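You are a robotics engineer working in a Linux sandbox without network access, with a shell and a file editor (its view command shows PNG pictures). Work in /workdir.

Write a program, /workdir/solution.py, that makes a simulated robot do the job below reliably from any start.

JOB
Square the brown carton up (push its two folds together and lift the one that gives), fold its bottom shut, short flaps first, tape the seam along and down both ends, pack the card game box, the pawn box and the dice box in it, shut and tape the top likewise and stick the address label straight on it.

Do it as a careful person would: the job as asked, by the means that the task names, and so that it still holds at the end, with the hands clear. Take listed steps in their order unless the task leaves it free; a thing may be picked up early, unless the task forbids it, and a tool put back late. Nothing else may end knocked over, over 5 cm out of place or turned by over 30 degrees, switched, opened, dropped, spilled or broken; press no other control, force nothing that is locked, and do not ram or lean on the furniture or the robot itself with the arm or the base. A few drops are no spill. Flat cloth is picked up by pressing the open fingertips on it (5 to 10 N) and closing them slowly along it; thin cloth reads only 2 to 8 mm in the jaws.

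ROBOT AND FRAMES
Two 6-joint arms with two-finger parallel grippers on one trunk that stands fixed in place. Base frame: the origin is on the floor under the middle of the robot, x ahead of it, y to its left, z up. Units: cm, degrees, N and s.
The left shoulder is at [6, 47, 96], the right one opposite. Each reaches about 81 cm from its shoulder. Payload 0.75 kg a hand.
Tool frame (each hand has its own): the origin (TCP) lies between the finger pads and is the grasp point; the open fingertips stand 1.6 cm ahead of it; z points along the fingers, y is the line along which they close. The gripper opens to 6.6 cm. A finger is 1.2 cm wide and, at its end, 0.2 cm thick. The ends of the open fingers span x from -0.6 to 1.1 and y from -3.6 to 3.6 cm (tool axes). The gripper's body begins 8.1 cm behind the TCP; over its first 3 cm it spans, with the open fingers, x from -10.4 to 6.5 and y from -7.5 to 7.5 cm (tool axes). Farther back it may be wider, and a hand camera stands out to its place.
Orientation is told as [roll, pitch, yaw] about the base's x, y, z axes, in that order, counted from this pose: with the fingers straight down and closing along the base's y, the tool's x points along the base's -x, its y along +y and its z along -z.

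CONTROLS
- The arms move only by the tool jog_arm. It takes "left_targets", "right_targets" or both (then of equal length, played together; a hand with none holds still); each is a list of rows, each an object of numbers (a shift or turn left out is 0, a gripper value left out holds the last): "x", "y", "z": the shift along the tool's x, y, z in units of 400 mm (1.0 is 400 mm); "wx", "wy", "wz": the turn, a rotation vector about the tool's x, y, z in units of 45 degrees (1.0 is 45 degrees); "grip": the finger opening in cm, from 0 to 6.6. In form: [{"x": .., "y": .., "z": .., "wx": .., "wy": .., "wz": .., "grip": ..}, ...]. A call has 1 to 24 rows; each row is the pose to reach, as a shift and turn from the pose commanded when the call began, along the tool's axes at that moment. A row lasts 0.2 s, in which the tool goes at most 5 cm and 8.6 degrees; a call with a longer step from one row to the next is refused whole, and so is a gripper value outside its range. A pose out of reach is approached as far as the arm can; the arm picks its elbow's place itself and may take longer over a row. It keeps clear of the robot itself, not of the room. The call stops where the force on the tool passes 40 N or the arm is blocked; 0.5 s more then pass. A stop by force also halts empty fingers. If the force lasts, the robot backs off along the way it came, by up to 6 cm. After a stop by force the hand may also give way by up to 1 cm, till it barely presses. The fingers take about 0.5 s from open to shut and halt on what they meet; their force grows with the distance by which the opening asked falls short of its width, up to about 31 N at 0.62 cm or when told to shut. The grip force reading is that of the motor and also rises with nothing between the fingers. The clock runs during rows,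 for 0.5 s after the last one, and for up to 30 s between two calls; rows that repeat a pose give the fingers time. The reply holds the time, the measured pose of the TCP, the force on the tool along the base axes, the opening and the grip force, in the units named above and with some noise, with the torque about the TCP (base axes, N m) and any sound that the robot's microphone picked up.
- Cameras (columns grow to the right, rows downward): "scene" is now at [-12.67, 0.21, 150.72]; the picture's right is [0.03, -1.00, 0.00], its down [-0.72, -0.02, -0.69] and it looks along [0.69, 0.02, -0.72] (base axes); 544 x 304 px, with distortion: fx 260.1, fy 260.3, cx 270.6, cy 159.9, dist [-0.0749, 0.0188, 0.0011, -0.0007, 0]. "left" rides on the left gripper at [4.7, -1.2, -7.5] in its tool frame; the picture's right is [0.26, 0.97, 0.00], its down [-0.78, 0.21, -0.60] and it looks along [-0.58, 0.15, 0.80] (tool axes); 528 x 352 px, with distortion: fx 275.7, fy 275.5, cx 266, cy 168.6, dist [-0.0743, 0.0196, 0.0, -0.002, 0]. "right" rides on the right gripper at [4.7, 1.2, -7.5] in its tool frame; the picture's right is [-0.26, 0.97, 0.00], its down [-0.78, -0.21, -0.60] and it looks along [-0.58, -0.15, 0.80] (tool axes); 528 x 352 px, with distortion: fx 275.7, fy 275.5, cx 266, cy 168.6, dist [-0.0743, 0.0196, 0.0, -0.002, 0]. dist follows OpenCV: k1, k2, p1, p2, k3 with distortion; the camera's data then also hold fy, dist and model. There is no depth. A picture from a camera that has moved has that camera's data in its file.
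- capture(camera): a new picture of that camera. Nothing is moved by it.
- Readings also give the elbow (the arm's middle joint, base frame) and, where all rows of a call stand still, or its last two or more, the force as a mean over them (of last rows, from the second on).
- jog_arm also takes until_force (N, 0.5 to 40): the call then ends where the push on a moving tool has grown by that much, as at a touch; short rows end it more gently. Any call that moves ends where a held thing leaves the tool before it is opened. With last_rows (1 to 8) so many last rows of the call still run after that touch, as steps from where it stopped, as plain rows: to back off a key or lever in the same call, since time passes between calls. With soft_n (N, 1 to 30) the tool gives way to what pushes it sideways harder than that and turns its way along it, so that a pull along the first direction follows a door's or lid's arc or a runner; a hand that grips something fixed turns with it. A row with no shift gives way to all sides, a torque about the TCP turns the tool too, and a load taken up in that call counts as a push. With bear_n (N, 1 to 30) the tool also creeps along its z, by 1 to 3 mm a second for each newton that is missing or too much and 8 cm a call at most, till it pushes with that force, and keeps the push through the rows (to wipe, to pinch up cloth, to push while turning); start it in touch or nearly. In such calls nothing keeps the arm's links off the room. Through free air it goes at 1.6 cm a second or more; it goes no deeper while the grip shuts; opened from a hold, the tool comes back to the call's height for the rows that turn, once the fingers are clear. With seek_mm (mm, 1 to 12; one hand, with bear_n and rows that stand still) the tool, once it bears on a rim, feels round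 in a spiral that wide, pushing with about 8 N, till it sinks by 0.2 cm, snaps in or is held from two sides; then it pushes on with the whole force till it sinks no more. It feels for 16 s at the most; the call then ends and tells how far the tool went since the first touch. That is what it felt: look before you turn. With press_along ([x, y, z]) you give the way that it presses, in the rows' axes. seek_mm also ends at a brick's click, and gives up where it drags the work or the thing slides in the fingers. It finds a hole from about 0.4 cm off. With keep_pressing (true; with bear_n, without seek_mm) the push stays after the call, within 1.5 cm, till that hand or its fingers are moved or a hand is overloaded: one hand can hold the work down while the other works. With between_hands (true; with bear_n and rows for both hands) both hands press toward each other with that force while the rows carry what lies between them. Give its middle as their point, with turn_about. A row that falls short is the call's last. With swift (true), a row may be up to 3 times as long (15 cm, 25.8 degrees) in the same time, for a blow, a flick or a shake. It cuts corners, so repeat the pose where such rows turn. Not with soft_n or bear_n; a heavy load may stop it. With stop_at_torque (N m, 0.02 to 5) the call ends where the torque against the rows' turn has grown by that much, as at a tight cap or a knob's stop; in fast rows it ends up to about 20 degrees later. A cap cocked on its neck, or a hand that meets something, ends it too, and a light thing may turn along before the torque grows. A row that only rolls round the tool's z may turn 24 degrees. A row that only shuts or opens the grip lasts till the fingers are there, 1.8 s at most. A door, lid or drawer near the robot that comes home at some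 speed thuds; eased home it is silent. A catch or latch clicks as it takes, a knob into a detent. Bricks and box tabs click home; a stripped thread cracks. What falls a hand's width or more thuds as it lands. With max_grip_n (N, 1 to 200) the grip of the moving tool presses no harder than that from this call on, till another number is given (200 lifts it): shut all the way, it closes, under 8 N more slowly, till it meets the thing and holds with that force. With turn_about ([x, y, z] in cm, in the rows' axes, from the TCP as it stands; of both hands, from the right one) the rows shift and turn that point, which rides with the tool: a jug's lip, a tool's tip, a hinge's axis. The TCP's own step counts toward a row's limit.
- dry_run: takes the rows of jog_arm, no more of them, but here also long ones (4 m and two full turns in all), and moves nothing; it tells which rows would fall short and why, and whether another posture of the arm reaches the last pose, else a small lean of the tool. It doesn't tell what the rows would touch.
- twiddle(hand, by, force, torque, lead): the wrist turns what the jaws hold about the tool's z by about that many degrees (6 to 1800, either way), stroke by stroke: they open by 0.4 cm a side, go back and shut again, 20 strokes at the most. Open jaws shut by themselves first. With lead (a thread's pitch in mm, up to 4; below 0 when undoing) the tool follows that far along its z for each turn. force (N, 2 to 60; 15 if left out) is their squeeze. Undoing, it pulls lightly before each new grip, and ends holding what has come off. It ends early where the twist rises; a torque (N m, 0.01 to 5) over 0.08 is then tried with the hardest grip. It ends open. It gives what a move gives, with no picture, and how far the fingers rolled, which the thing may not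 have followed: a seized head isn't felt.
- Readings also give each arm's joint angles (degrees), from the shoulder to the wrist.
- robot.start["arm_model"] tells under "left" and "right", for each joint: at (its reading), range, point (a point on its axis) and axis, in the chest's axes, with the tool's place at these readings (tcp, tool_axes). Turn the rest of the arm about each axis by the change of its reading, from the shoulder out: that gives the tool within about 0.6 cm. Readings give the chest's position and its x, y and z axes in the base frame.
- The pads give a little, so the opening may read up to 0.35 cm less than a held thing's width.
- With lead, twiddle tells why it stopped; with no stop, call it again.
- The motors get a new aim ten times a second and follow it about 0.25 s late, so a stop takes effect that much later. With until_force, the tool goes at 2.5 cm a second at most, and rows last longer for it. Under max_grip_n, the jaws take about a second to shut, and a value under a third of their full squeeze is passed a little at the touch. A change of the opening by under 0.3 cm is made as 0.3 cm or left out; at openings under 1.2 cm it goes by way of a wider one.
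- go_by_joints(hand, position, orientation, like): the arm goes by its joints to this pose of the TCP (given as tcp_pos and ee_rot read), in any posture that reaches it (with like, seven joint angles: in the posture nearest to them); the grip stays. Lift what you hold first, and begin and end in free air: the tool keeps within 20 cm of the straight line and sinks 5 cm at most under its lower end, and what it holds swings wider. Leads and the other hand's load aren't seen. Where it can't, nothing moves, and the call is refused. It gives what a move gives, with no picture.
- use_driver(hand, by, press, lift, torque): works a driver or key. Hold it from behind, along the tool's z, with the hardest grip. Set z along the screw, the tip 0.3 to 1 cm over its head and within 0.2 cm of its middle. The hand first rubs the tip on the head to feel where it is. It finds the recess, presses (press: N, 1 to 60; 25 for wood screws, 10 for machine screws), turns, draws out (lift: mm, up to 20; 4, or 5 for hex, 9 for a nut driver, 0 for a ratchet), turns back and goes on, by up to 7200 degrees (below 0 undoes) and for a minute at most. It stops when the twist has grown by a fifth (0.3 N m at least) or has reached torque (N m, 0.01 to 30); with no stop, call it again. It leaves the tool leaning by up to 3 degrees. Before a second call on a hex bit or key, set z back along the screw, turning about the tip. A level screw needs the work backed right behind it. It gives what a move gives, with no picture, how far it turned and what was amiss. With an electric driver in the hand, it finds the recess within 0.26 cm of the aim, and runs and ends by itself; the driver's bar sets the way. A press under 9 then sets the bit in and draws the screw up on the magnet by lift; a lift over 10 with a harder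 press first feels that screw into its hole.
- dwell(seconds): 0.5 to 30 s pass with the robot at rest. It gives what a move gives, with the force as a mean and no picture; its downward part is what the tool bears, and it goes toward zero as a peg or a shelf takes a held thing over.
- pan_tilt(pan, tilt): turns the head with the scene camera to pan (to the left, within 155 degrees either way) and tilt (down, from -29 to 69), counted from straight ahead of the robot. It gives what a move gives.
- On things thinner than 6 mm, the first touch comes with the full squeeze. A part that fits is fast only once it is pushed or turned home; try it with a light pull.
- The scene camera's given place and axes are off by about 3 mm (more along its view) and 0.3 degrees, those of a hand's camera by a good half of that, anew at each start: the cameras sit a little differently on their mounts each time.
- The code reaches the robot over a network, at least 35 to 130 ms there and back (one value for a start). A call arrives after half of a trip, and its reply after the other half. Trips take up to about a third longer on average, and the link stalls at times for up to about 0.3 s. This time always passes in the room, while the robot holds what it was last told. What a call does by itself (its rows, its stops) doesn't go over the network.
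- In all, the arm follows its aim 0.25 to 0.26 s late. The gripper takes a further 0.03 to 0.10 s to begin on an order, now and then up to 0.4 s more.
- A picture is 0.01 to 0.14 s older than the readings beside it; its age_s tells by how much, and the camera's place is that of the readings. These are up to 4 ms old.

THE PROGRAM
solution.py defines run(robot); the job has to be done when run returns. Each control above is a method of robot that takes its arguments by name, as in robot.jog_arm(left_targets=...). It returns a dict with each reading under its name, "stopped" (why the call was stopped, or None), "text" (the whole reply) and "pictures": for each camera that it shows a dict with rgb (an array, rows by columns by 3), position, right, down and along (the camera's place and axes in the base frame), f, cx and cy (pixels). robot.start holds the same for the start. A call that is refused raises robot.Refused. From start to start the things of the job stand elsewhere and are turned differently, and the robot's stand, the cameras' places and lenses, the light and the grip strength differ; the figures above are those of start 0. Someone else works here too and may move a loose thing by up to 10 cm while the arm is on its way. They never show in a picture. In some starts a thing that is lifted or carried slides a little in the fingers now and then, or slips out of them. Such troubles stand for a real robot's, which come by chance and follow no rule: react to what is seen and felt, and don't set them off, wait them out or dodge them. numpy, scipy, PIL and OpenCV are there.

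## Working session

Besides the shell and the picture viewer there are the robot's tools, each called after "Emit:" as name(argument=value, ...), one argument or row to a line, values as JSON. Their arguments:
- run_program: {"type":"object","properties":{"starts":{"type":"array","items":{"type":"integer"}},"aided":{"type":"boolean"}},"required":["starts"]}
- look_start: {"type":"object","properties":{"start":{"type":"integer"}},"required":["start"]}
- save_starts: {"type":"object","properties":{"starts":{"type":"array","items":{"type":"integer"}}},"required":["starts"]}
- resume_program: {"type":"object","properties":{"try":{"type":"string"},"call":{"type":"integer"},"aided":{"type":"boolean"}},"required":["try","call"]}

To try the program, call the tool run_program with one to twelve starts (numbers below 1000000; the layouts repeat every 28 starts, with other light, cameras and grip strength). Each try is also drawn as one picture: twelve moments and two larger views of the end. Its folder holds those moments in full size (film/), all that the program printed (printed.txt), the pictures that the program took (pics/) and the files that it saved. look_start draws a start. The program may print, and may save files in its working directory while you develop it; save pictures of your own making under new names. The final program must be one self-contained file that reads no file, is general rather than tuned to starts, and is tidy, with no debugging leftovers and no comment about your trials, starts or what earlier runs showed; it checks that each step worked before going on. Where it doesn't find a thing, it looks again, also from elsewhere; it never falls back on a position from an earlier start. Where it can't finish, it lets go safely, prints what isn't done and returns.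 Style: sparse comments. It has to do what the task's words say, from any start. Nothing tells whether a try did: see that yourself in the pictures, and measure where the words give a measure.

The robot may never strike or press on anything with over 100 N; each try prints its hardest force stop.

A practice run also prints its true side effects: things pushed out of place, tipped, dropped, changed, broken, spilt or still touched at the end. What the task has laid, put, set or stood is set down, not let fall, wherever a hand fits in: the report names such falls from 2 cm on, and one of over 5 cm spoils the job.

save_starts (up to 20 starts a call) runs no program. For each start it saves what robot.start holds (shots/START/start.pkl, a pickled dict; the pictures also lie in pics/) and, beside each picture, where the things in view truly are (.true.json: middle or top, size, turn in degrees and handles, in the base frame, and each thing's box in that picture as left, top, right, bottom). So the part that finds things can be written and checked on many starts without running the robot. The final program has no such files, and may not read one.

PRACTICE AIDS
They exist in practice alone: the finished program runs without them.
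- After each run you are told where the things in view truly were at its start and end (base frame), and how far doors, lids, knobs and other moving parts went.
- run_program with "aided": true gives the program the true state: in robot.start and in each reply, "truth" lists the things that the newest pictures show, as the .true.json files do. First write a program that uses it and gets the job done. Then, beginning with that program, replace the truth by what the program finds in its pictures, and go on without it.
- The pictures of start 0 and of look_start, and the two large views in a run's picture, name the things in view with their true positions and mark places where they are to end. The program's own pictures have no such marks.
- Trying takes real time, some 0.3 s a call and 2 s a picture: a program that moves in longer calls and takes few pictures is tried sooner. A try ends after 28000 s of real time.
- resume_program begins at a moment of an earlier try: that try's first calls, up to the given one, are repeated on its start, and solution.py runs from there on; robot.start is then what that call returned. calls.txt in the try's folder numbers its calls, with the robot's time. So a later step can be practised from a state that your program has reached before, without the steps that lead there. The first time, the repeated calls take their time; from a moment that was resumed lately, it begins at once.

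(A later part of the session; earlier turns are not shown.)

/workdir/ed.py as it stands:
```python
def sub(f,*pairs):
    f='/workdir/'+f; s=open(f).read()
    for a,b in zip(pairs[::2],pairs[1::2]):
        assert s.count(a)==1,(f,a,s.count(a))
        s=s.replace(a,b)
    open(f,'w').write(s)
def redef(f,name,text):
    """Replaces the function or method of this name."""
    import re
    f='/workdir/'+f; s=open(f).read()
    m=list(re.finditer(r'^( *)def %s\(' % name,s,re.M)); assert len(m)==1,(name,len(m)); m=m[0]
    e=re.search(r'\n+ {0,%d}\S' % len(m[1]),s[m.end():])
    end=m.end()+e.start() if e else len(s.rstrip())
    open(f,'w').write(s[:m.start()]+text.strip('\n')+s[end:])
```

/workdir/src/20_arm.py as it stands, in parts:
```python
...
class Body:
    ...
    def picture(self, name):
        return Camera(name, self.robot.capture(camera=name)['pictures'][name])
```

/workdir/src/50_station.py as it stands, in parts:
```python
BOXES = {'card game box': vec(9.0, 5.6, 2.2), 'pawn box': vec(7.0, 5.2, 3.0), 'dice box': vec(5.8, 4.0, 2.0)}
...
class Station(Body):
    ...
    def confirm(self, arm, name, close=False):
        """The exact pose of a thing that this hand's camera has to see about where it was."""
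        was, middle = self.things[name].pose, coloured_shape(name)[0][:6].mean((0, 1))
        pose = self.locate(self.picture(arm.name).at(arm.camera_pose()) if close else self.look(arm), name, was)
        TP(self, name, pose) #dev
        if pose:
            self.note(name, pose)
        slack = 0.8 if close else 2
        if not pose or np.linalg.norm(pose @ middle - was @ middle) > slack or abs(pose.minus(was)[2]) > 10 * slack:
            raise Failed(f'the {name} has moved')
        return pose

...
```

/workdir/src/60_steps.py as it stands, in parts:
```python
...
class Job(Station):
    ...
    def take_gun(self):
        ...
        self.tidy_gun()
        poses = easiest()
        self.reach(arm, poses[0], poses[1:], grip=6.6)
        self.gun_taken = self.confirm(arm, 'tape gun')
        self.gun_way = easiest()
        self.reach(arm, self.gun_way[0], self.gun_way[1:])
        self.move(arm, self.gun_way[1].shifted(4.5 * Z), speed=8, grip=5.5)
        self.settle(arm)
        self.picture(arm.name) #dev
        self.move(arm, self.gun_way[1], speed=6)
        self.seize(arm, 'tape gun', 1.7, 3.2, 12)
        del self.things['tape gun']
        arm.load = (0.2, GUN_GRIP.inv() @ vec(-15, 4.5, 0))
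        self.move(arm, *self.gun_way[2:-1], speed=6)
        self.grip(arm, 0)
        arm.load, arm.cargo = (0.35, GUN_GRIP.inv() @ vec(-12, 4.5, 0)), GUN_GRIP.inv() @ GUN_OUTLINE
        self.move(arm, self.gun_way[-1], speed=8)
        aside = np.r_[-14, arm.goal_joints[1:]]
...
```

```bash
cd /workdir && sed -n 341,700p src/60_steps.py
```

```text
        strip.aside -= 0.3
        strip.hover('far', -4.3, 2.4, speed=10)
        strip.run('far', (-4.3, -1.2))
        strip.aside += 0.3
        strip.go(13.8, 2.8, 88)
        strip.hover('top', 8.8, 1.3)
        strip.run('top', (8.8, 6.0, 3.2, 0.6, -2.0, -4.5, -7.0, -9.6), make_way)
        strip.go(-13.8, 3.2, 26, speed=8)
        strip.hover('near', -1.0, 1.0)
        strip.run('near', (-1.0, -3.9))
        self.heard('snap')
        strip.go(-16.5, -2, 26, speed=8)
        for z in (4, 8, 12):
            strip.go(-18, z, 45, speed=8)
            if self.heard('snap'):
                break

    def seal(self):
        try:
            self.fold_long_flaps()
        except Jammed:
            self.let_go()
            if max(self.see_carton(LONG_SIDES).flaps[2:]) < 20:
                for side in ENDS:
                    self.crease(side)
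            self.fold_long_flaps()
        self.take_gun()
        GT(self) #dev
        strip, trail = Strip(self, self.carton.rim), self.right.trail.copy()
        try:
            self.lay_tape(strip)
        finally:
            strip.leave()
            self.right.trail = trail
            self.move(self.left, self.left.goal.shifted(4 * Z), speed=8)
            GT(self) #dev
            if self.right.held:
                try:
                    self.return_gun()
                except Failed as trouble:
                    print(trouble)
                    self.let_go()
        if self.see_carton([list(LONG_SIDES)]).flaps[RIGHT_SIDE] < 75:
            raise Failed('the tape does not hold the flaps')
        self.carton.flaps[2:] = 90

    def flip(self):
        """Turns the carton over between both hands, whose open fingers straddle two opposite edges."""
        was, depth = self.carton, 2.3
        if was.sealed:
            return
        corner = was.wall(NEAR_END)[0] + was.wall(LEFT_SIDE)[0] + heading(-45) * (3.3 - CARD * 2 ** 0.5)
        axis, (x, y), low = unit(-corner), self.spot(30, -16).p[:2], TABLE + HIGH / 2 + CARD + depth
        start = was.pose.shifted(-depth * Z)
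        stages = [(0, start), (0, start.shifted(3 * Z))]
        stages += [(t, flat_pose(x, y, -40 - 8 * t, TABLE + 21 - 3 * t)) for t in np.linspace(0, 1, 13)]
        stages += [(1, flat_pose(x, y, -48, low + up)) for up in (2, 0)]

        def hand(arm, stage, off=0.0, up=0.0):
            t, frame = stage
            dip = 20 * cosd(180 * t) - 17 if arm is self.left else 33 * cosd(180 * t) + 3
            inward = heading(-45) * arm.side
            touch = arm.side * corner - inward * (off + 0.55 * abs(sind(dip)))
            frame = frame.turned(frame.R @ axis * 180 * t).shifted(up * Z)
            return frame @ tip(touch, aim(inward * cosd(dip) - Z * sind(dip), heading(45)))

        def carry(stages, force=7.0, off=0.0, up=0.0, speed=8):
            self.drive({arm: [hand(arm, stage, off, up) for stage in stages] for arm in self.arms}, speed, spin=25,
                       push={arm: stages[-1][1].R @ axis * force * arm.side for arm in self.arms})

        for arm in (self.right, self.left):
            self.reach(arm, hand(arm, stages[0], 5, 5), [hand(arm, stage) for stage in stages], grip=6.6)
        self.watch_carton()
        carry(stages[:1], 0, off=3.5)
        carry(stages[:1], 0, off=0.5, speed=5)
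        carry(stages[:1], speed=3)
        yaw = -48 + 2 * np.degrees(np.arctan2(axis[1], axis[0]))
        self.expect(Carton.standing(x, y, yaw, 180 - was.angle, sealed=True), was)
        for part in (stages[1:2], stages[2:6], stages[6:11], stages[11:-1]):
            carry(part)
            TC(self); P('closed in', self.closed_in(part[-1][1].R @ axis)) #dev
            if self.closed_in(part[-1][1].R @ axis) > 2.5:
                raise Failed('the carton slipped from between the hands')
        carry(stages[-1:], speed=4)
        carry(stages[-1:], 0)
        carry(stages[-1:], 0, off=4, speed=6)
        carry(stages[-1:], 0, off=6, up=5)
        if not self.see_carton().sealed:
            raise Failed('the carton has not been turned over')

    def box_grips(self, arm, name, pose, tilts=(15,), rolls=(0,), offsets=(0,)):
        """The ways, in the box's frame, in which this hand can take it there, with their cost; the best first."""
        width, height = BOXES[name][1:]
        grips, opening = [], arm.opening
        arm.opening = min(width + 1.8, 6.6)
        for way, tilt, roll, offset in itertools.product((0, 180), tilts, rolls, offsets):
            low = max(0.3 + 0.55 * sind(tilt) + arm.opening / 2 * abs(sind(roll)), height - 2.1)
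            grip = tip((offset + (height / 2 - low) * sind(tilt), 0, low), pointing(0, 90 - tilt)).turned(X * roll)
            grip = grip.turned(Z * way, np.zeros(3))
            track, cost = arm.best_track([(pose @ grip).shifted(8 * Z), pose @ grip])
            room = -1 if track is None else self.room(arm, track, ('table', name)).min()
            if room > 0.1 and arm.stretch(pose @ grip) < MOST_STRETCH - 0.3:
                grips.append((cost / 10 + tilt / 20 + abs(roll) / 4 + abs(offset) + 3 / min(room, 3), arm, grip))
        arm.opening = opening
        return sorted(grips, key=lambda choice: choice[0])

    def pick(self, arm, name, grip):
        width, pose = BOXES[name][1], self.things[name].pose
        self.lookout(arm, pose.p + 2 * Z, (pose @ grip).R, [(pose @ grip).shifted(8 * Z), pose @ grip])
        pose = self.confirm(arm, name)
        self.move(arm, (pose @ grip).shifted(8 * Z), (pose @ grip).shifted(3.5 * Z), speed=10, grip=min(width + 1.8, 6.6))
        self.settle(arm, within=0.12)
        self.confirm(arm, name, close=True)
        self.move(arm, pose @ grip, speed=5)
        self.seize(arm, name, width - 0.6, width + 0.6, 10)
        arm.cargo, arm.load = Block(grip.inv(), *BOUNDS[name][1:]).points(), (0.08, np.zeros(3))
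        del self.things[name]
        self.move(arm, arm.goal.shifted(8 * Z), speed=10)

    def put(self, arm, name, pose):
        self.move(arm, pose.shifted(1.5 * Z), speed=7)
        self.move(arm, pose, speed=3)
        S(arm) #dev
        self.release(arm, min(BOXES[name][1] + 1.4, 6.6))

    def relay_place(self, name, arm, grip):
        """A free place on the board where this hand can put the box for the right one to take."""
        kept, places = self.things.pop(name), []
        for x, y, yaw in itertools.product(range(28, 50, 3), range(-9, 13, 3), (25, 55, 85, -95, -125, -155)):
            pose = flat_pose(x, y, yaw)
            outline = Block(pose, *BOUNDS[name][1:]).points(3)
            room = min(block.distance(outline).min() for key, block in self.things.items() if key != 'table')
            if room > 2 and (np.abs(self.board.inv() @ outline)[:, :2] < MAT).all() and np.hypot(x - 6, y + 47) < 65:
                places.append((np.hypot(x - 35, y - 2) - 2 * min(room, 5), pose))
        self.things[name], best = kept, (np.inf, None)
        for _, pose in sorted(places, key=lambda place: place[0]):
            cost = self.effort(arm, [(pose @ grip).shifted(8 * Z), pose @ grip], name)
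            grips = self.box_grips(self.right, name, pose) if cost < 40 else []
            if grips and cost / 10 + grips[0][0] < best[0]:
                best = (cost / 10 + grips[0][0], pose)
            if best[0] < 5:
                break
        return best[1]

    def relay(self, name):
        """Brings the box to where the right hand, which alone reaches into the carton, can take it well."""
        grips = [choice for arm in self.arms for choice in self.box_grips(
            arm, name, self.things[name].pose, (0, 15, 30, 42), (0, -9, 9, -17, 17), (0, -1.8, 1.8))]
        for _, arm, grip in sorted(grips, key=lambda choice: choice[0])[:6]:
            place = self.relay_place(name, arm, grip)
            if place:
                break
        else:
            raise Failed(f'the {name} cannot be brought within reach')
        P(name, 'relay', arm.name, place.p, place.yaw, to_rpy(grip.R), grip.p) #dev
        self.park(*(other for other in self.arms if other is not arm))
        self.pick(arm, name, grip)
        self.reach(arm, (place @ grip).shifted(8 * Z), [place @ grip])
        self.put(arm, name, place @ grip)
        self.move(arm, arm.goal.shifted(8 * Z), speed=8)
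        self.note(name, place)
        self.park(self.left)

    def way_in(self, seated, roll):
        """Poses down to a rolled one in the carton. The gripper's rail barely fits, so one end goes in after the other."""
        floor, side = flat_pose(*self.carton.pose.p[:2], self.carton.pose.yaw), np.sign(roll)
        stops = [(z, 12 * side, aside * side) for z, aside in ((23, 0), (15.5, 0.7), (12.3, 0.7), (11, -0.6), (9, -0.6))]
        return [floor @ seated.turned(X * roll, seated @ (-9 * Z)).shifted(vec(0, aside, z - seated.p[2]))
                for z, roll, aside in (*stops, (seated.p[2], roll, 0))]

    def put_in(self, name):
        arm, (level, roll) = self.right, STOWAGE[name]
        self.swivel(self.spot(-90, -26))
        camera = next(self.views(self.arms))
        for other in BOXES:
            if other in self.things:
                self.find(other, camera=camera)
        grips = self.box_grips(arm, name, self.things[name].pose)
        if not grips or grips[0][0] > 6:
            self.relay(name)
            grips = self.box_grips(arm, name, self.things[name].pose)
        if not grips:
            raise Failed(f'the right hand cannot take the {name}')
        self.pick(arm, name, grips[0][2])
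        poses = arm.easiest(self.way_in(Pose(level * Z, turn(Z * yaw)) @ grips[0][2], roll) for yaw in (0, 180))
        self.enter(poses)
        DROP(self, name) #dev
        self.put(arm, name, poses[-1])
        self.move(arm, poses[-2], poses[0], speed=8)
        inside = self.shows_inside(name)
        self.see_carton()
        if not inside and self.locate(self.picture('scene'), name):
            raise Failed(f'the {name} is not in the carton')

    def enter(self, poses, **options):
        arm = self.right
        self.reach(arm, poses[0], poses[1:], **options)
        self.watch_carton(slack=0.9)
        self.move(arm, poses[1], speed=8)
        self.settle(arm, within=0.12)
        self.move(arm, *poses[2:5], speed=4)
        S(arm) #dev

    def push_aside(self):
        """Pushes the first box against a long wall with the shut fingers."""
        def sweep(yaw):
            def down(z, roll):
                return self.way_in(tip((0, 0, z), pointing(yaw, 75)), roll)
            return [*down(3.5, -20), down(0.8, -20)[-1], down(1.4, 1)[-1], down(1.25, 10)[-1], down(3.5, -3)[-1]]

        poses = self.right.easiest(map(sweep, (0, 180)))
        self.enter(poses, grip=0)
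        self.move(self.right, *poses[5:], speed=3.5)
        S(self.right) #dev
        self.move(self.right, poses[4], poses[0], speed=8)
        self.see_carton()

    def pack(self, name):
        """The boxes go side by side and the dice on the pawns, low enough for the short flaps to swing past them."""
        if name in self.things or not self.fallen_in(name):
            self.put_in(name)
        if name == 'card game box':
            self.push_aside()

    def peel_label(self):
        arm = self.left
        self.find('label')
        label = self.things['label'].pose
        self.reach(arm, label @ pinch(-13, 8) @ Pose(5 * X), [label @ pinch(-4.4, 0)], grip=6.6)
        label = self.confirm(arm, 'label')
        self.move(arm, label @ pinch(-7.5, 0.2), speed=6, grip=3)
        self.settle(arm, within=0.12)
        self.move(arm, label @ pinch(-4.4, 0.2), speed=4)
        self.seize(arm, 'label', -1, 0.6)
        self.move(arm, *(label @ pose for pose in PEEL), speed=3)
        LT(self) #dev
        if self.locate(self.picture('scene'), 'label', label):
            raise Failed('the label is still on its feeder')
        P('feeder', self.seen[0]) #dev
        del self.things['label']
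        arm.cargo = np.array([(x, 2.5, 11.5) for x in (-3.8, 3.8)])

    def dab(self, x, opening):
        """Presses on the label with both fingertips; wiping would drag the carton along."""
        arm, touch = self.right, self.carton.rim @ LABEL_PLACE @ tip((x, 0, 0), pointing(0, 90))
        self.move(arm, arm.goal.shifted(0.8 * Z), touch.shifted(0.8 * Z), speed=6, grip=opening)
        self.move(arm, touch, speed=3, push={arm: -6 * Z})

    def lay_label(self):
        """Lays the label on a flap from its far end on; the right hand holds it there while the left lets go."""
        left, right = self.arms
        place = self.see_carton(arms=[right]).rim @ LABEL_PLACE
        self.reach(left, place @ PEEL[-1], [place @ PEEL[0]])
        self.move(left, place @ pinch(-2.2, 8.5), speed=6)
        self.settle(left, within=0.12)
        self.watch_carton(slack=1.6)
        LT(self) #dev
        self.move(left, *(place @ pose for pose in PEEL[-2::-1]), speed=4)
        left.empty()
        above, *ends = (place @ tip((x, 0, z), pointing(0, 90)) for x, z in ((3.5, 6), (5, 0), (-5, 0)))
        self.reach(right, above, ends, grip=4)
        self.dab(3.5, 4)
        self.grip(left, 1.5)
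        self.move(left, place @ pinch(-8, 1.5), speed=3)
        self.move(left, place @ pinch(-15, 6), speed=8)
        self.park(left)
        self.move(right, above, speed=8)

    def label_on_carton(self):
        """The label's pose on the carton's top, if it is there."""
        rim = self.see_carton().rim
        label = self.locate(self.picture('scene'), 'label', rim @ LABEL_PLACE)
        TP(self, 'label', label) #dev
        return label and rim.inv() @ label

    def stick_label(self):
        if 'label' in self.things or not self.label_on_carton():
            self.peel_label()
            self.lay_label()
        above, *ends = (self.carton.rim @ LABEL_PLACE @ tip((x, 0, z), pointing(0, 90)) for x, z in ((3.5, 6), (5, 0), (-5, 0)))
        self.reach(self.right, above, ends)
        for way, opening in ((-1, 2.0), (1, 5.6)):
            for x in np.linspace(-4.8, 4.8, 7):
                self.dab(way * x, opening)
        self.move(self.right, self.right.goal.shifted(6 * Z), speed=8)
        label = self.label_on_carton()
        TC(self, False); T('address') #dev
        if not label:
            raise Failed('the label is not on the carton')
        if abs(label.yaw) > 8:
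            print(f'The label sits {abs(label.yaw):.0f} degrees askew.')

    def close_end(self):
        self.insist(self.fold_short_flaps, ENDS)
        for side in ENDS:
            self.insist(partial(self.crease, side))
        self.insist(self.seal, LONG_SIDES)
        self.insist(self.tidy_gun)

    def set_up(self):
        self.insist(partial(self.square_up, iter((12, 14, 16, 16))))
        self.insist(partial(self.stand_up, self.spot(-60)))

    def stages(self):
        return {'finding the things': self.survey,
                'squaring the carton up': self.set_up,
                'shutting and taping its bottom': self.close_end,
                'turning it over': partial(self.insist, self.flip),
                **{f'packing the {name}': partial(self.insist, partial(self.pack, name), tries=7) for name in BOXES},
                'shutting and taping its top': self.close_end,
                'sticking the label on': partial(self.insist, self.stick_label)}


def run(robot):
    job = Job(robot)
    stages = job.stages()
    for name in list(stages):
        try:
            stages[name]()
        except (Failed, robot.Refused) as trouble:
            print(f'Stopped: {trouble}. Not done: {", ".join(stages)}.')
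            with contextlib.suppress(Failed, robot.Refused):
                job.let_go()
                job.park(*job.arms)
            return
        del stages[name]
    print('The carton is packed, taped and labelled.')
```

```bash
cd /workdir && cat src/90_dev.py exp/full.py exp/common.py; ls runs | tail -12; df -h . | tail -1; cat lq
```

```text
import pickle, os, sys, time
np.set_printoptions(linewidth=200, suppress=True, precision=2)


class Spy:
    """Dev only: counts calls, logs replies and snapshots the job before each call."""
    def __init__(s, robot, n=0):
        s.r, s.n, s.job, s.snaps, s.log, s.start, s.Refused, s.truth, s.pics = robot, n, None, {}, [], robot.start, robot.Refused, {}, {}
        s.note(robot.start); s.cases = []
    def note(s, r):
        s.fresh = {t['name']: t for t in r.get('truth', [])}; s.truth.update(s.fresh)
    def snap(s):
        if s.job is not None:
            d = {k: v for k, v in s.job.__dict__.items() if k not in ('robot', 'arms', 'planned') and k != 'seen' and not isinstance(v, Camera)}
            s.snaps[s.n] = pickle.dumps(pack(d))
    def __getattr__(s, name):
        def call(**kw):
            s.snap(); r = getattr(s.r, name)(**kw); s.n += 1; s.note(r)
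            e = {k: v for k, v in r.items() if k not in ('pictures', 'text', 'truth')}
            e.update(n=s.n, call=name, kw={k: v for k, v in kw.items() if 'targets' not in k}, truth=dict(s.fresh), fn=[f.name for f in __import__('traceback').extract_stack()[-6:-1]])
            if r.get('stopped'): P('STOPPED', name, r['stopped'])
            for line in r.get('text', '').split('\n')[:0 if r.get('heard') == 'rip' else 99]:
                if 'sound' in line or 'heard' in line: P('SOUND', line)
            for c, p in r.get('pictures', {}).items(): s.pics[s.n] = (c, p)
            s.log.append(e); s.last = r
            return r
        return call


def pack(o):
    if isinstance(o, dict): return {k: pack(v) for k, v in o.items()}
    if type(o) in (list, tuple): return type(o)(pack(v) for v in o)
    if type(o).__name__ in CLASSES: return {'__class__': type(o).__name__, **pack(o.__dict__)}
    return o
def unpack(o):
    if isinstance(o, dict) and '__class__' in o:
        c = globals()[o['__class__']]; x = c.__new__(c); x.__dict__.update({k: unpack(v) for k, v in o.items() if k != '__class__'}); return x
    if isinstance(o, dict): return {k: unpack(v) for k, v in o.items()}
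    if type(o) in (list, tuple): return type(o)(unpack(v) for v in o)
    return o
CLASSES = [k for k, v in list(globals().items()) if isinstance(v, type) and v.__module__ == __name__]
LINES = []
HELP = False
PATIENCE = 99
def P(*a):
    LINES.append(f'[{SPY.n}] ' + ' '.join(str(np.round(x, 2)) if isinstance(x, (np.ndarray, float)) else str(x) for x in a))
def print(*a): P('PRINT', *a)
def T(*names):
    for k, t in SPY.truth.items():
        if any(n in k for n in names): P('  T' if k in SPY.fresh else '  t(old)', k.replace('brown carton', 'bc'), *[f'{a}={t[a]}' for a in ('centre', 'yaw', 'tilt', 'now', 'axis') if a in t])
def ANG():
    f = {k[13:]: t['now'] for k, t in SPY.fresh.items() if 'now' in t}
    w = [v if 'back' not in k else 180 - v for k, v in f.items() if 'wall' in k]
    P('  wall', round(w[0], 1) if w else None, *[e + ' ' + ' '.join(f"{s[0]}={f[f'{s} {e} flap']:.0f}" for s in ('left', 'right', 'front', 'back') if f'{s} {e} flap' in f) for e in ('bottom', 'top')])
def Q(*arms):
    for a in arms: P(a.name, 'q', a.joints)
def S(*arms):
    for a in arms: P(a.name[0], 'tip', np.round(a.pose @ (1.6 * Z), 1), 'miss', np.round(a.pose.minus(a.goal), 1), 'F', a.force, 'w', a.opening)


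def run(robot):
    global SPY
    t0 = time.time()
    SPY = Spy(robot, RESUME[1] if RESUME else 0)
    if RESUME:
        old = pickle.load(open(f'/workdir/runs/{RESUME[0]}/dev.pkl', 'rb'))
        job = Job.__new__(Job); job.__dict__.update(unpack(pickle.loads(old['snaps'][RESUME[1]]))); job.robot = SPY; job.__dict__.setdefault('sounds', '')
        for a in (job.left, job.right):
            for k, v in dict(cargo=np.zeros((0, 3)), adrift=False, held=None, trail=[], squeeze=0).items(): a.__dict__.setdefault(k, v)
        job.arms = (job.left, job.right); job.__dict__.setdefault('maybe', ())
        if 'backdrop' in old: job.backdrop = unpack(old['backdrop'])
        SPY.snaps = {k: v for k, v in old['snaps'].items() if k <= RESUME[1]}
        for e in old['log']:
            if e['n'] <= RESUME[1]:
                SPY.truth.update(e['truth']); SPY.log.append(e)
                if sum('brown carton ' in k for k in e['truth']) > 5: SPY.seen = e['truth']
    else:
        job = Job(SPY)
    SPY.job = job
    try:
        experiment(job)
    except Exception:
        import traceback; P(traceback.format_exc())
    SPY.snap()
    pickle.dump(dict(snaps=SPY.snaps, log=SPY.log, pics=SPY.pics, cases=SPY.cases, backdrop=pack(getattr(job, 'backdrop', None))), open('dev.pkl', 'wb'))
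    P('real time', time.time() - t0)
    open('log.txt', 'w').write('\n'.join(LINES) + '\n')


SIDES = ('left', 'right', 'back', 'front')
def true_carton(job, like=None, fresh=None):
    f = {k[13:]: t for k, t in (fresh or SPY.fresh).items() if k.startswith('brown carton ') and 'now' in t}
    old = {k[13:]: t for k, t in SPY.truth.items() if k.startswith('brown carton ') and 'now' in t}
    w = [t['now'] if 'back' not in k else 180 - t['now'] for k, t in [*f.items(), *old.items()] if 'wall' in k]
    c = Carton(Pose(), w[0]); a, b = [], []
    if 'brown carton' in (fresh or SPY.fresh): f['front wall'] = dict((fresh or SPY.fresh)['brown carton'])
    for k, t in f.items():
        side = SIDES.index(k.split()[0])
        if 'wall' in k: m, _, _, n = c.wall(side); a.append(m + 0.2 * n); b.append(t['centre'])
        else:
            h, d, _ = c.flap(side, t['now'], 1 if 'top' in k else -1); a += [h, h + 4 * d]; b += [t['pivot'], t['centre']]
    a, b = np.array(a), np.array(b)
    assert len(a) > 3
    R = Rotation.align_vectors(b - b.mean(0), a - a.mean(0))[0].as_matrix()
    w_ = W(job) @ Pose(b.mean(0) - R @ a.mean(0), R); p, R = w_.p, w_.R
    sx, sz = max(itertools.product((1, -1), (1, -1)), key=lambda s: np.trace(like.pose.R.T @ R @ np.diag([s[0], s[0] * s[1], 3 * s[1]])))
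    names = SIDES[:2][::sx] + SIDES[2:][::sx * sz]
    flaps = [{**old, **f}.get(f"{n} {'top' if sz > 0 else 'bottom'} flap", {}).get('now', np.nan) for n in names]
    return Carton(Pose(p, R @ np.diag([sx, sx * sz, sz])), w[0] if sz > 0 else 180 - w[0], np.where(np.isnan(flaps), like.flaps, flaps), like.sealed)
def true_offset(job):
    t = SPY.truth['packing board']['centre']
    return np.r_[job.board.p[:2] - t[:2], 0]
def W(job):
    t = SPY.truth['packing board']
    return job.board @ flat_pose(*t['centre'][:2], job.board.yaw + wrap(t['yaw'] + 90 - job.board.yaw, 180)).inv()
def CS(c): return f'{np.round(c.pose.p, 1)} yaw {c.pose.yaw:.1f} ' + (f'z {c.pose.R[:, 2]} ' if c.pose.R[2, 2] < 0.9997 else '') + f'th {c.angle:.1f} {np.round(c.flaps)}'
def TC(job, look=True):
    if look: job.picture('scene')
    if not SPY.fresh: return job.carton
    try: c = true_carton(job, job.carton); P('  C', CS(c)); return c
    except Exception: P('  C?')
def true_box(job, name):
    t = SPY.truth[name]; return W(job) @ flat_pose(*t['centre'][:2], t['yaw'] + 90)
def true_gun(job):
    t = next((t for k, t in SPY.truth.items() if 'tape gun' in k), None)
    K = W(job) @ flat_pose(*t['centre'][:2], t['yaw'], 78.8) if t else job.board @ flat_pose(-0.5, -31.6, 10.4, 2.9)
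    return K @ Pose((14.15, -5.1, 0))
def held_gun(j):
    t = next((t for k, t in SPY.fresh.items() if 'tape gun' in k), None)
    if not t: return None
    K = W(j).inv() @ j.right.pose @ GUN_GRIP.inv()
    def f(x):
        G = K.nudged(x)
        return np.r_[(G @ vec(-14.15, 5.1, 0) - t['centre']) / 0.03, (G @ vec(-23.4, 3.35, 0) - t['handles'][0]) / 0.04, (np.degrees(np.arccos(G.R[2, 2])) - t['tilt']) / 0.3, wrap(G.yaw - t['yaw']) / (0.3 + 0.05 / np.hypot(*G.R[:2, 0])), x[:3] / 3]
    return W(j) @ K.nudged(least_squares(f, np.zeros(6)).x)
def GT(j):
    G = held_gun(j)
    if G: d = GUN_GRIP @ j.right.pose.inv() @ G; P('  G roller', np.round(d.p, 1), 'turn', np.round(turn_of(d.R)), j.right.opening)
def true_pose(j, name):
    if name == 'tape gun': return true_gun(j)
    p = true_box(j, 'address label' if name == 'label' else name); return p
def TP(j, name, pose):
    full = next((k for k in SPY.truth if name in k and 'feeder' not in k), None)
    if not pose: return P('  see', name, f'NONE q{j.seen[0]:.2f}')
    if not full: return P('  see', name, pose.p[:2], round(pose.yaw), f'q{j.seen[0]:.2f}')
    d = pose.minus(true_pose(j, name)); P('  see', name, f'q{j.seen[0]:.2f} err', np.round(d[3:5], 1), round(wrap(d[2], 180)), '' if full in SPY.fresh else '(old)')
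def TROUBLE(j):
    import traceback; P('   at', *[f.name for f in traceback.extract_tb(sys.exc_info()[2])][1:]); j.picture('scene'); SPY.troubles = SPY.__dict__.get('troubles', 0) + 1
    if SPY.troubles > PATIENCE: raise RuntimeError('enough')
def TS(j, c, like, sides):
    SPY.cases.append((SPY.n, pack(like), sides))
    try:
        t = true_carton(j, like); d = (c or like).pose.minus(t.pose); e = f'err {np.round(d[3:5], 1)} {d[2]:.1f} th{(c or like).angle - t.angle:+.0f} {np.round((c or like).flaps - t.flaps)}'
    except Exception: e = ''
    P('  see', c and CS(c), f'q{j.seen[0]:.2f}', e)
    if e and HELP and (not c or np.abs(d[3:5]).max() > 1 or abs(d[2]) > 4 or np.abs(c.flaps - t.flaps).max() > 20): P('  TRUTH USED', CS(t)); return t
    return c
def draw(seen, size=330, evidence=False):
    q, sight, shape = seen; cam = sight.camera
    if not shape: return cv2.resize(cam.image.astype(np.uint8), (size, size))
    uv = cam.project(shape[0]); c = (uv.max((0, 1)) + uv.min((0, 1))) / 2; k = size / (np.ptp(uv, axis=(0, 1)).max() * 1.25 + 10)
    im = cam.image
    if evidence: im = im * 0.4 + (cv2.resize(sight.evidence, im.shape[1::-1])[..., None] + 1) * 75
    im = cv2.warpAffine(im, np.c_[np.eye(2) * k, size / 2 - k * c], (size, size), flags=cv2.INTER_CUBIC).clip(0, 255).astype(np.uint8)
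    for f, w in zip(*shape):
        for i in range(4):
            pts = np.linspace(f[i], f[(i + 1) % 4], 14)
            for p in cam.project(pts)[in_view(cam.pose.p, pts, shape[0]) & (w[i] > 0)]: cv2.circle(im, tuple(np.round((p - c) * k + size / 2).astype(int).tolist()), 1, (0, 255, 255), -1)
    cv2.putText(im, f'{q:.2f}', (3, 14), 0, 0.5, (255, 255, 0), 1); return im
def sheet(tiles, cols=5, name='/workdir/tmp/m.png'):
    tiles = tiles + [0 * tiles[0]] * (-len(tiles) % cols)
    cv2.imwrite(name, np.vstack([np.hstack(tiles[i:i + cols]) for i in range(0, len(tiles), cols)])[..., ::-1])
ROLL = []
def TR(s, push):
    G = held_gun(s.body)
    if push.any() or SPY.last.get('heard'):
        p = s.top.inv() @ G.p if G else s.roller(); ROLL.append(f"({p[0]:.1f},{p[1]:.1f},{p[2]:.1f}){SPY.last.get('heard', '')[:1].upper()}")
def DROP(j, name): pass
def INSIDE(j):
    floor = flat_pose(*j.carton.pose.p[:2], j.carton.pose.yaw)
    P('  boxes', *[f"{n[0]} {np.round(floor.inv() @ W(j) @ SPY.fresh[n]['centre'], 1)} {wrap(SPY.fresh[n]['yaw'] + 90 - floor.yaw, 180):.0f}/{SPY.fresh[n]['tilt']}" for n in BOXES if n in SPY.fresh and n not in j.things])
HELP = False; PATIENCE = 8
def experiment(j):
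    for name, stage in j.stages().items(): stage()
    P('ALL DONE')
def watch(arm, eye, target, up=-1):
    z = unit(np.asarray(target, float) - eye); cam = Pose(eye, aim(z, -up * Z))
    return cam @ arm.eye.inv()
def LT(j, cam='left'):
    j.picture(cam); t = SPY.fresh.get('address label')
    if t: P('  L', t['centre'], t.get('yaw'), t.get('tilt'), t.get('size'), 'in tool', j.left.pose.inv() @ (t['centre'] + true_offset(j)), [k for k in SPY.fresh if 'label' in k])
065_start2
065_start5
065_start6
066_start6
067_start13
067_start2
068_start1
068_start3
068_start4
068_start5
069_start13
069_start5
/dev/vda        252G  3.6G   78G   5% /
#!/usr/bin/env python3
# lq run: only the notable lines of a log
import sys, re, subprocess
for run in sys.argv[1:]:
    out = subprocess.run(['/workdir/lg', run], capture_output=True, text=True).stdout
    worst = 0; lowq = 1
    for l in out.split('\n'):
        if re.search(r'\] see \[', l):
            m = re.search(r'q([\d.]+)(?: err \[(\S+) (\S+)\] (\S+) th(\S+))?', l); lowq = min(lowq, float(m[1]))
            if not m[2] or (max(abs(float(m[2])), abs(float(m[3]))) < 0.75 and abs(float(m[4])) < 2.5 and abs(float(m[5])) < 6): continue
        elif re.search(r'\] see \w', l) and 'err' in l and 'None' not in l:
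            m = re.search(r'err \[(\S+) (\S+)\] (\S+)', l)
            if max(abs(float(m[1])), abs(float(m[2]))) < 0.45 and abs(float(m[3])) < 4: continue
        elif re.search(r'\] [lr] tip|\] C |closed in 0|closed in -0|scores|held thing left the tool|box \[|boxes c [^d]*$|\] gun \(0, 0\)|SOUND heard: snap$|inside \d\d\d\d|crease [12]\S+ [2-5]|relay left|\] L \[|feeder -?0', l): continue
        print(l)
    print('lowest carton quality', lowq)
```

```bash
cd /workdir && python3 - <<'E'
from ed import *
sub('src/60_steps.py', "        self.picture(arm.name) #dev\n", "        self.confirm(arm, 'tape gun', close=True)\n")
sub('src/50_station.py', "slack = 0.8 if close else 2", "slack = 2 if not close else 0.8 if name in BOXES else 1.1")
E
./mk exp/full.py && time ./dryall 7 8 16 17 | grep -v "^1[0-9][0-9] right" | tail -20
```

```text
== 7 shift 11.83 lean (0, 0) gun (0, 0) gun (0, 0) gun (0, 0) gun (0, 0) 
== 8 shift 6.99 lean (0, 5) gun (0, 0) gun (0, 0) gun (0, 0) gun (0, 0) 
== 16 shift 12.96 lean (0, 0) gun (0, 0) gun (0, 0) gun (0, 0) gun (0, 0) 
== 17 shift 8.2 lean (0, 0) gun (0, 0) gun (0, 0) gun (0, 0) gun (0, 0) 
32 left pawn box 1.1 cam insist square_up press
real	0m53.284s
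user	1m43.129s
sys	0m0.608s
```

Emit:
run_program(
  starts=[7,8,16,17],
  aided=true,
)

```text
start 7: the program ran to its end; ended at 406 s after 213 calls; force stops 1, the hardest at 40 N; side effects: none; picture: runs/070_start7/film.png
truly, at the start (base frame, cm): brown carton middle [45.6, -5.2, 76.1], turned -84.0 degrees; card game box middle [30.2, 16.4, 77.0], turned 118.0 degrees; brown carton inside top [41.1, -5.6, 84.2], turned -84.0 degrees; pawn box middle [55.9, 10.7, 77.4], turned -96.0 degrees; dice box middle [30.1, 27.5, 76.9], turned -127.0 degrees; address label middle [53.9, 23.3, 83.4], turned -84.0 degrees; brown carton left bottom flap middle [36.6, -3.0, 76.7], turned to 0.0 degrees (shut 90.0, open 0.0); brown carton front bottom flap middle [36.5, -6.0, 76.1], turned to 0.0 degrees (shut 90.0, open 0.0); brown carton left wall middle [45.3, -2.2, 76.7], turned to 2.0 degrees (shut 90.0, open 0.0); brown carton back bottom flap middle [38.0, -22.0, 77.0], turned to 0.0 degrees (shut 90.0, open 0.0); packing board middle [48.3, -12.9, 75.4], turned -84.0 degrees; label feeder middle [56.4, 23.5, 79.6], turned -84.0 degrees; brown carton back wall middle [47.1, -21.1, 77.0], turned to 178.0 degrees (shut 90.0, open 0.0); brown carton left top flap middle [54.0, -1.3, 76.7], turned to 0.0 degrees (shut 90.0, open 0.0); brown carton front top flap middle [54.7, -4.3, 76.1], turned to 0.0 degrees (shut 90.0, open 0.0); brown carton back top flap middle [56.2, -20.2, 77.0], turned to 0.0 degrees (shut 90.0, open 0.0)
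truly, at the end (base frame, cm): brown carton middle [38.7, -20.0, 89.2], turned 116.0 degrees; card game box middle [30.2, 16.4, 77.0], turned 118.0 degrees; pawn box middle [55.9, 10.7, 77.4], turned -96.0 degrees; dice box middle [30.1, 27.5, 76.9], turned -127.0 degrees; address label middle [53.9, 23.3, 83.4], turned -84.0 degrees; brown carton back bottom flap middle [26.5, -25.8, 96.0], turned to 53.1 degrees (shut 90.0, open 0.0); brown carton right bottom flap middle [28.1, -17.1, 92.8], turned to 96.4 degrees (shut 90.0, open 0.0); brown carton front bottom flap middle [39.1, -19.5, 98.2], turned to -15.5 degrees (shut 90.0, open 0.0); brown carton left bottom flap middle [34.1, -30.1, 93.2], turned to 95.5 degrees (shut 90.0, open 0.0); brown carton back wall middle [24.0, -27.2, 88.3], turned to 89.4 degrees (shut 90.0, open 0.0); brown carton right wall middle [26.5, -13.5, 88.5], turned to 90.6 degrees (shut 90.0, open 0.0); brown carton left wall middle [36.1, -33.7, 89.0], turned to 90.6 degrees (shut 90.0, open 0.0); brown carton back top flap middle [25.1, -26.9, 79.3], turned to 9.2 degrees (shut 90.0, open 0.0); brown carton right top flap middle [27.0, -13.4, 79.8], turned to 0.2 degrees (shut 90.0, open 0.0); brown carton left top flap middle [36.6, -33.6, 80.2], turned to 0.3 degrees (shut 90.0, open 0.0); brown carton front top flap middle [39.5, -19.7, 80.1], turned to -5.5 degrees (shut 90.0, open 0.0)
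truly, parts that move: brown carton left bottom flap turns from 90 (shut) to 0 (open) degrees: 0 at the start, 0 to 157.2 on the way, 95.5 at the end; brown carton front bottom flap turns from 90 (shut) to 0 (open) degrees: 0 at the start, -23.5 to 29.6 on the way, -15.5 at the end; brown carton left wall turns from 90 (shut) to 0 (open) degrees: 2 at the start, 2 to 135 on the way, 90.6 at the end; brown carton back bottom flap turns from 90 (shut) to 0 (open) degrees: 0 at the start, -2.4 to 91.6 on the way, 53.1 at the end; brown carton back wall turns from 90 (shut) to 0 (open) degrees: 178 at the start, 45 to 178 on the way, 89.4 at the end; brown carton left top flap turns from 90 (shut) to 0 (open) degrees: 0 at the start, -0.1 to 0.3 on the way, 0.3 at the end; brown carton front top flap turns from 90 (shut) to 0 (open) degrees: 0 at the start, -12.1 to 0.6 on the way, -5.5 at the end; brown carton back top flap turns from 90 (shut) to 0 (open) degrees: 0 at the start, 0 to 20.6 on the way, 9.2 at the end

start 8: the program ran to its end; ended at 1017 s after 567 calls; force stops 0; side effects: none; picture: runs/070_start8/film.png
truly, at the start (base frame, cm): card game box middle [39.5, 8.6, 77.0], turned 160.0 degrees; brown carton inside top [42.7, -9.7, 84.2], turned -94.0 degrees; pawn box middle [45.2, 25.8, 77.4], turned 166.0 degrees; dice box middle [33.2, 22.2, 76.9], turned -98.0 degrees; address label middle [59.9, 16.7, 83.4], turned -94.0 degrees; brown carton back bottom flap middle [37.0, -25.4, 77.0], turned to 0.0 degrees (shut 90.0, open 0.0); brown carton front bottom flap middle [38.0, -9.4, 76.1], turned to 0.0 degrees (shut 90.0, open 0.0); brown carton left bottom flap middle [38.6, -6.4, 76.7], turned to 0.0 degrees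 (shut 90.0, open 0.0); brown carton back wall middle [46.1, -26.0, 77.0], turned to 178.0 degrees (shut 90.0, open 0.0); packing board middle [48.6, -18.1, 75.4], turned -94.0 degrees; brown carton left wall middle [47.3, -7.0, 76.7], turned to 2.0 degrees (shut 90.0, open 0.0); brown carton back top flap middle [55.2, -26.6, 77.0], turned to 0.0 degrees (shut 90.0, open 0.0); brown carton front top flap middle [56.2, -10.6, 76.1], turned to 0.0 degrees (shut 90.0, open 0.0); brown carton left top flap middle [56.0, -7.6, 76.7], turned to 0.0 degrees (shut 90.0, open 0.0); blue tape gun middle [45.9, -49.6, 78.8], turned 6.0 degrees; label feeder middle [62.5, 16.5, 79.6], turned -94.0 degrees
truly, at the end (base frame, cm): brown carton middle [38.8, -20.7, 81.1], turned 146.0 degrees; address label middle [45.2, -11.5, 86.4], turned -122.0 degrees; blue tape gun middle [47.0, -49.8, 78.8], turned 5.0 degrees; brown carton front top flap middle [41.1, -17.3, 86.2], turned to 90.3 degrees (shut 90.0, open 0.0)
truly, parts that move: brown carton back bottom flap turns from 90 (shut) to 0 (open) degrees: 0 at the start, -2.6 to 90.5 on the way, 90 at the end; brown carton front bottom flap turns from 90 (shut) to 0 (open) degrees: 0 at the start, 0 to 90.5 on the way, 90 at the end; brown carton left bottom flap turns from 90 (shut) to 0 (open) degrees: 0 at the start, 0 to 158.1 on the way, 89.7 at the end; brown carton back wall turns from 90 (shut) to 0 (open) degrees: 178 at the start, 45 to 178 on the way, 87.9 at the end; brown carton left wall turns from 90 (shut) to 0 (open) degrees: 2 at the start, 2 to 135 on the way, 92.1 at the end; brown carton back top flap turns from 90 (shut) to 0 (open) degrees: 0 at the start, -1.1 to 90.5 on the way, 90.4 at the end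; brown carton front top flap turns from 90 (shut) to 0 (open) degrees: 0 at the start, -5 to 90.5 on the way, 90.3 at the end; brown carton left top flap turns from 90 (shut) to 0 (open) degrees: 0 at the start, 0 to 156.7 on the way, 95.3 at the end

start 16: the program ran to its end; ended at 989 s after 565 calls; force stops 0; side effects: none; picture: runs/070_start16/film.png
truly, at the start (base frame, cm): brown carton middle [46.7, -4.0, 76.1], turned -85.0 degrees; card game box middle [30.7, 20.8, 77.0], turned -25.0 degrees; brown carton inside top [42.3, -4.4, 84.2], turned -85.0 degrees; pawn box middle [44.1, 22.4, 77.4], turned -165.0 degrees; dice box middle [35.4, 32.2, 76.7], turned 123.0 degrees; address label middle [55.2, 24.3, 83.4], turned -85.0 degrees; brown carton left bottom flap middle [37.7, -1.8, 76.7], turned to 0.0 degrees (shut 90.0, open 0.0); brown carton front bottom flap middle [37.6, -4.9, 76.1], turned to 0.0 degrees (shut 90.0, open 0.0); brown carton left wall middle [46.4, -1.0, 76.7], turned to 2.0 degrees (shut 90.0, open 0.0); brown carton back bottom flap middle [39.0, -20.8, 77.0], turned to 0.0 degrees (shut 90.0, open 0.0); packing board middle [49.4, -11.8, 75.4], turned -85.0 degrees; brown carton back wall middle [48.1, -20.0, 77.0], turned to 178.0 degrees (shut 90.0, open 0.0); label feeder middle [57.8, 24.5, 79.6], turned -85.0 degrees; brown carton left top flap middle [55.1, -0.3, 76.7], turned to 0.0 degrees (shut 90.0, open 0.0); brown carton front top flap middle [55.8, -3.2, 76.1], turned to 0.0 degrees (shut 90.0, open 0.0); brown carton back top flap middle [57.2, -19.2, 77.0], turned to 0.0 degrees (shut 90.0, open 0.0)
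truly, at the end (base frame, cm): brown carton middle [39.0, -19.1, 81.1], turned 144.0 degrees; address label middle [45.9, -9.5, 86.4], turned -126.0 degrees; blue tape gun middle [52.8, -43.2, 78.8], turned 19.0 degrees
truly, parts that move: brown carton left bottom flap turns from 90 (shut) to 0 (open) degrees: 0 at the start, 0 to 158.3 on the way, 89.8 at the end; brown carton front bottom flap turns from 90 (shut) to 0 (open) degrees: 0 at the start, 0 to 90.4 on the way, 90 at the end; brown carton left wall turns from 90 (shut) to 0 (open) degrees: 2 at the start, 2 to 135 on the way, 92.1 at the end; brown carton back bottom flap turns from 90 (shut) to 0 (open) degrees: 0 at the start, -2.3 to 90.5 on the way, 90 at the end; brown carton back wall turns from 90 (shut) to 0 (open) degrees: 178 at the start, 45 to 178 on the way, 87.9 at the end; brown carton left top flap turns from 90 (shut) to 0 (open) degrees: 0 at the start, 0 to 154.7 on the way, 94 at the end; brown carton front top flap turns from 90 (shut) to 0 (open) degrees: 0 at the start, -4.4 to 90.5 on the way, 90.3 at the end; brown carton back top flap turns from 90 (shut) to 0 (open) degrees: 0 at the start, -2.2 to 90.4 on the way, 90.4 at the end

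start 17: the program ran to its end; ended at 999 s after 581 calls; force stops 0; side effects: none; picture: runs/070_start17/film.png
truly, at the start (base frame, cm): brown carton middle [44.6, -8.8, 76.1], turned -84.0 degrees; card game box middle [34.2, 7.5, 77.0], turned 129.0 degrees; brown carton inside top [40.1, -9.3, 84.2], turned -84.0 degrees; pawn box middle [44.9, 8.9, 77.4], turned -167.0 degrees; dice box middle [29.0, 18.1, 76.9], turned 44.0 degrees; address label middle [52.7, 19.7, 83.4], turned -84.0 degrees; brown carton left bottom flap middle [35.6, -6.7, 76.7], turned to 0.0 degrees (shut 90.0, open 0.0); brown carton front bottom flap middle [35.5, -9.7, 76.1], turned to 0.0 degrees (shut 90.0, open 0.0); label feeder middle [55.3, 19.9, 79.6], turned -84.0 degrees; brown carton left wall middle [44.3, -5.8, 76.7], turned to 2.0 degrees (shut 90.0, open 0.0); brown carton back bottom flap middle [37.1, -25.6, 77.0], turned to 0.0 degrees (shut 90.0, open 0.0); packing board middle [47.4, -16.6, 75.4], turned -84.0 degrees; brown carton left top flap middle [53.0, -4.9, 76.7], turned to 0.0 degrees (shut 90.0, open 0.0); brown carton back wall middle [46.2, -24.7, 77.0], turned to 178.0 degrees (shut 90.0, open 0.0); brown carton front top flap middle [53.6, -7.9, 76.1], turned to 0.0 degrees (shut 90.0, open 0.0); brown carton back top flap middle [55.3, -23.8, 77.0], turned to 0.0 degrees (shut 90.0, open 0.0)
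truly, at the end (base frame, cm): brown carton middle [37.0, -19.4, 81.1], turned 147.0 degrees; address label middle [43.5, -9.8, 86.4], turned -123.0 degrees; blue tape gun middle [51.1, -48.2, 78.8], turned 11.0 degrees
truly, parts that move: brown carton left bottom flap turns from 90 (shut) to 0 (open) degrees: 0 at the start, 0 to 156.5 on the way, 89.8 at the end; brown carton front bottom flap turns from 90 (shut) to 0 (open) degrees: 0 at the start, 0 to 90.4 on the way, 90 at the end; brown carton left wall turns from 90 (shut) to 0 (open) degrees: 2 at the start, 2 to 135 on the way, 92.1 at the end; brown carton back bottom flap turns from 90 (shut) to 0 (open) degrees: 0 at the start, -2.3 to 90.4 on the way, 90 at the end; brown carton left top flap turns from 90 (shut) to 0 (open) degrees: 0 at the start, 0 to 156.6 on the way, 94.8 at the end; brown carton back wall turns from 90 (shut) to 0 (open) degrees: 178 at the start, 45 to 178 on the way, 87.9 at the end; brown carton front top flap turns from 90 (shut) to 0 (open) degrees: 0 at the start, -5.1 to 90.4 on the way, 90.3 at the end; brown carton back top flap turns from 90 (shut) to 0 (open) degrees: 0 at the start, -2.3 to 90.4 on the way, 90.4 at the end
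```

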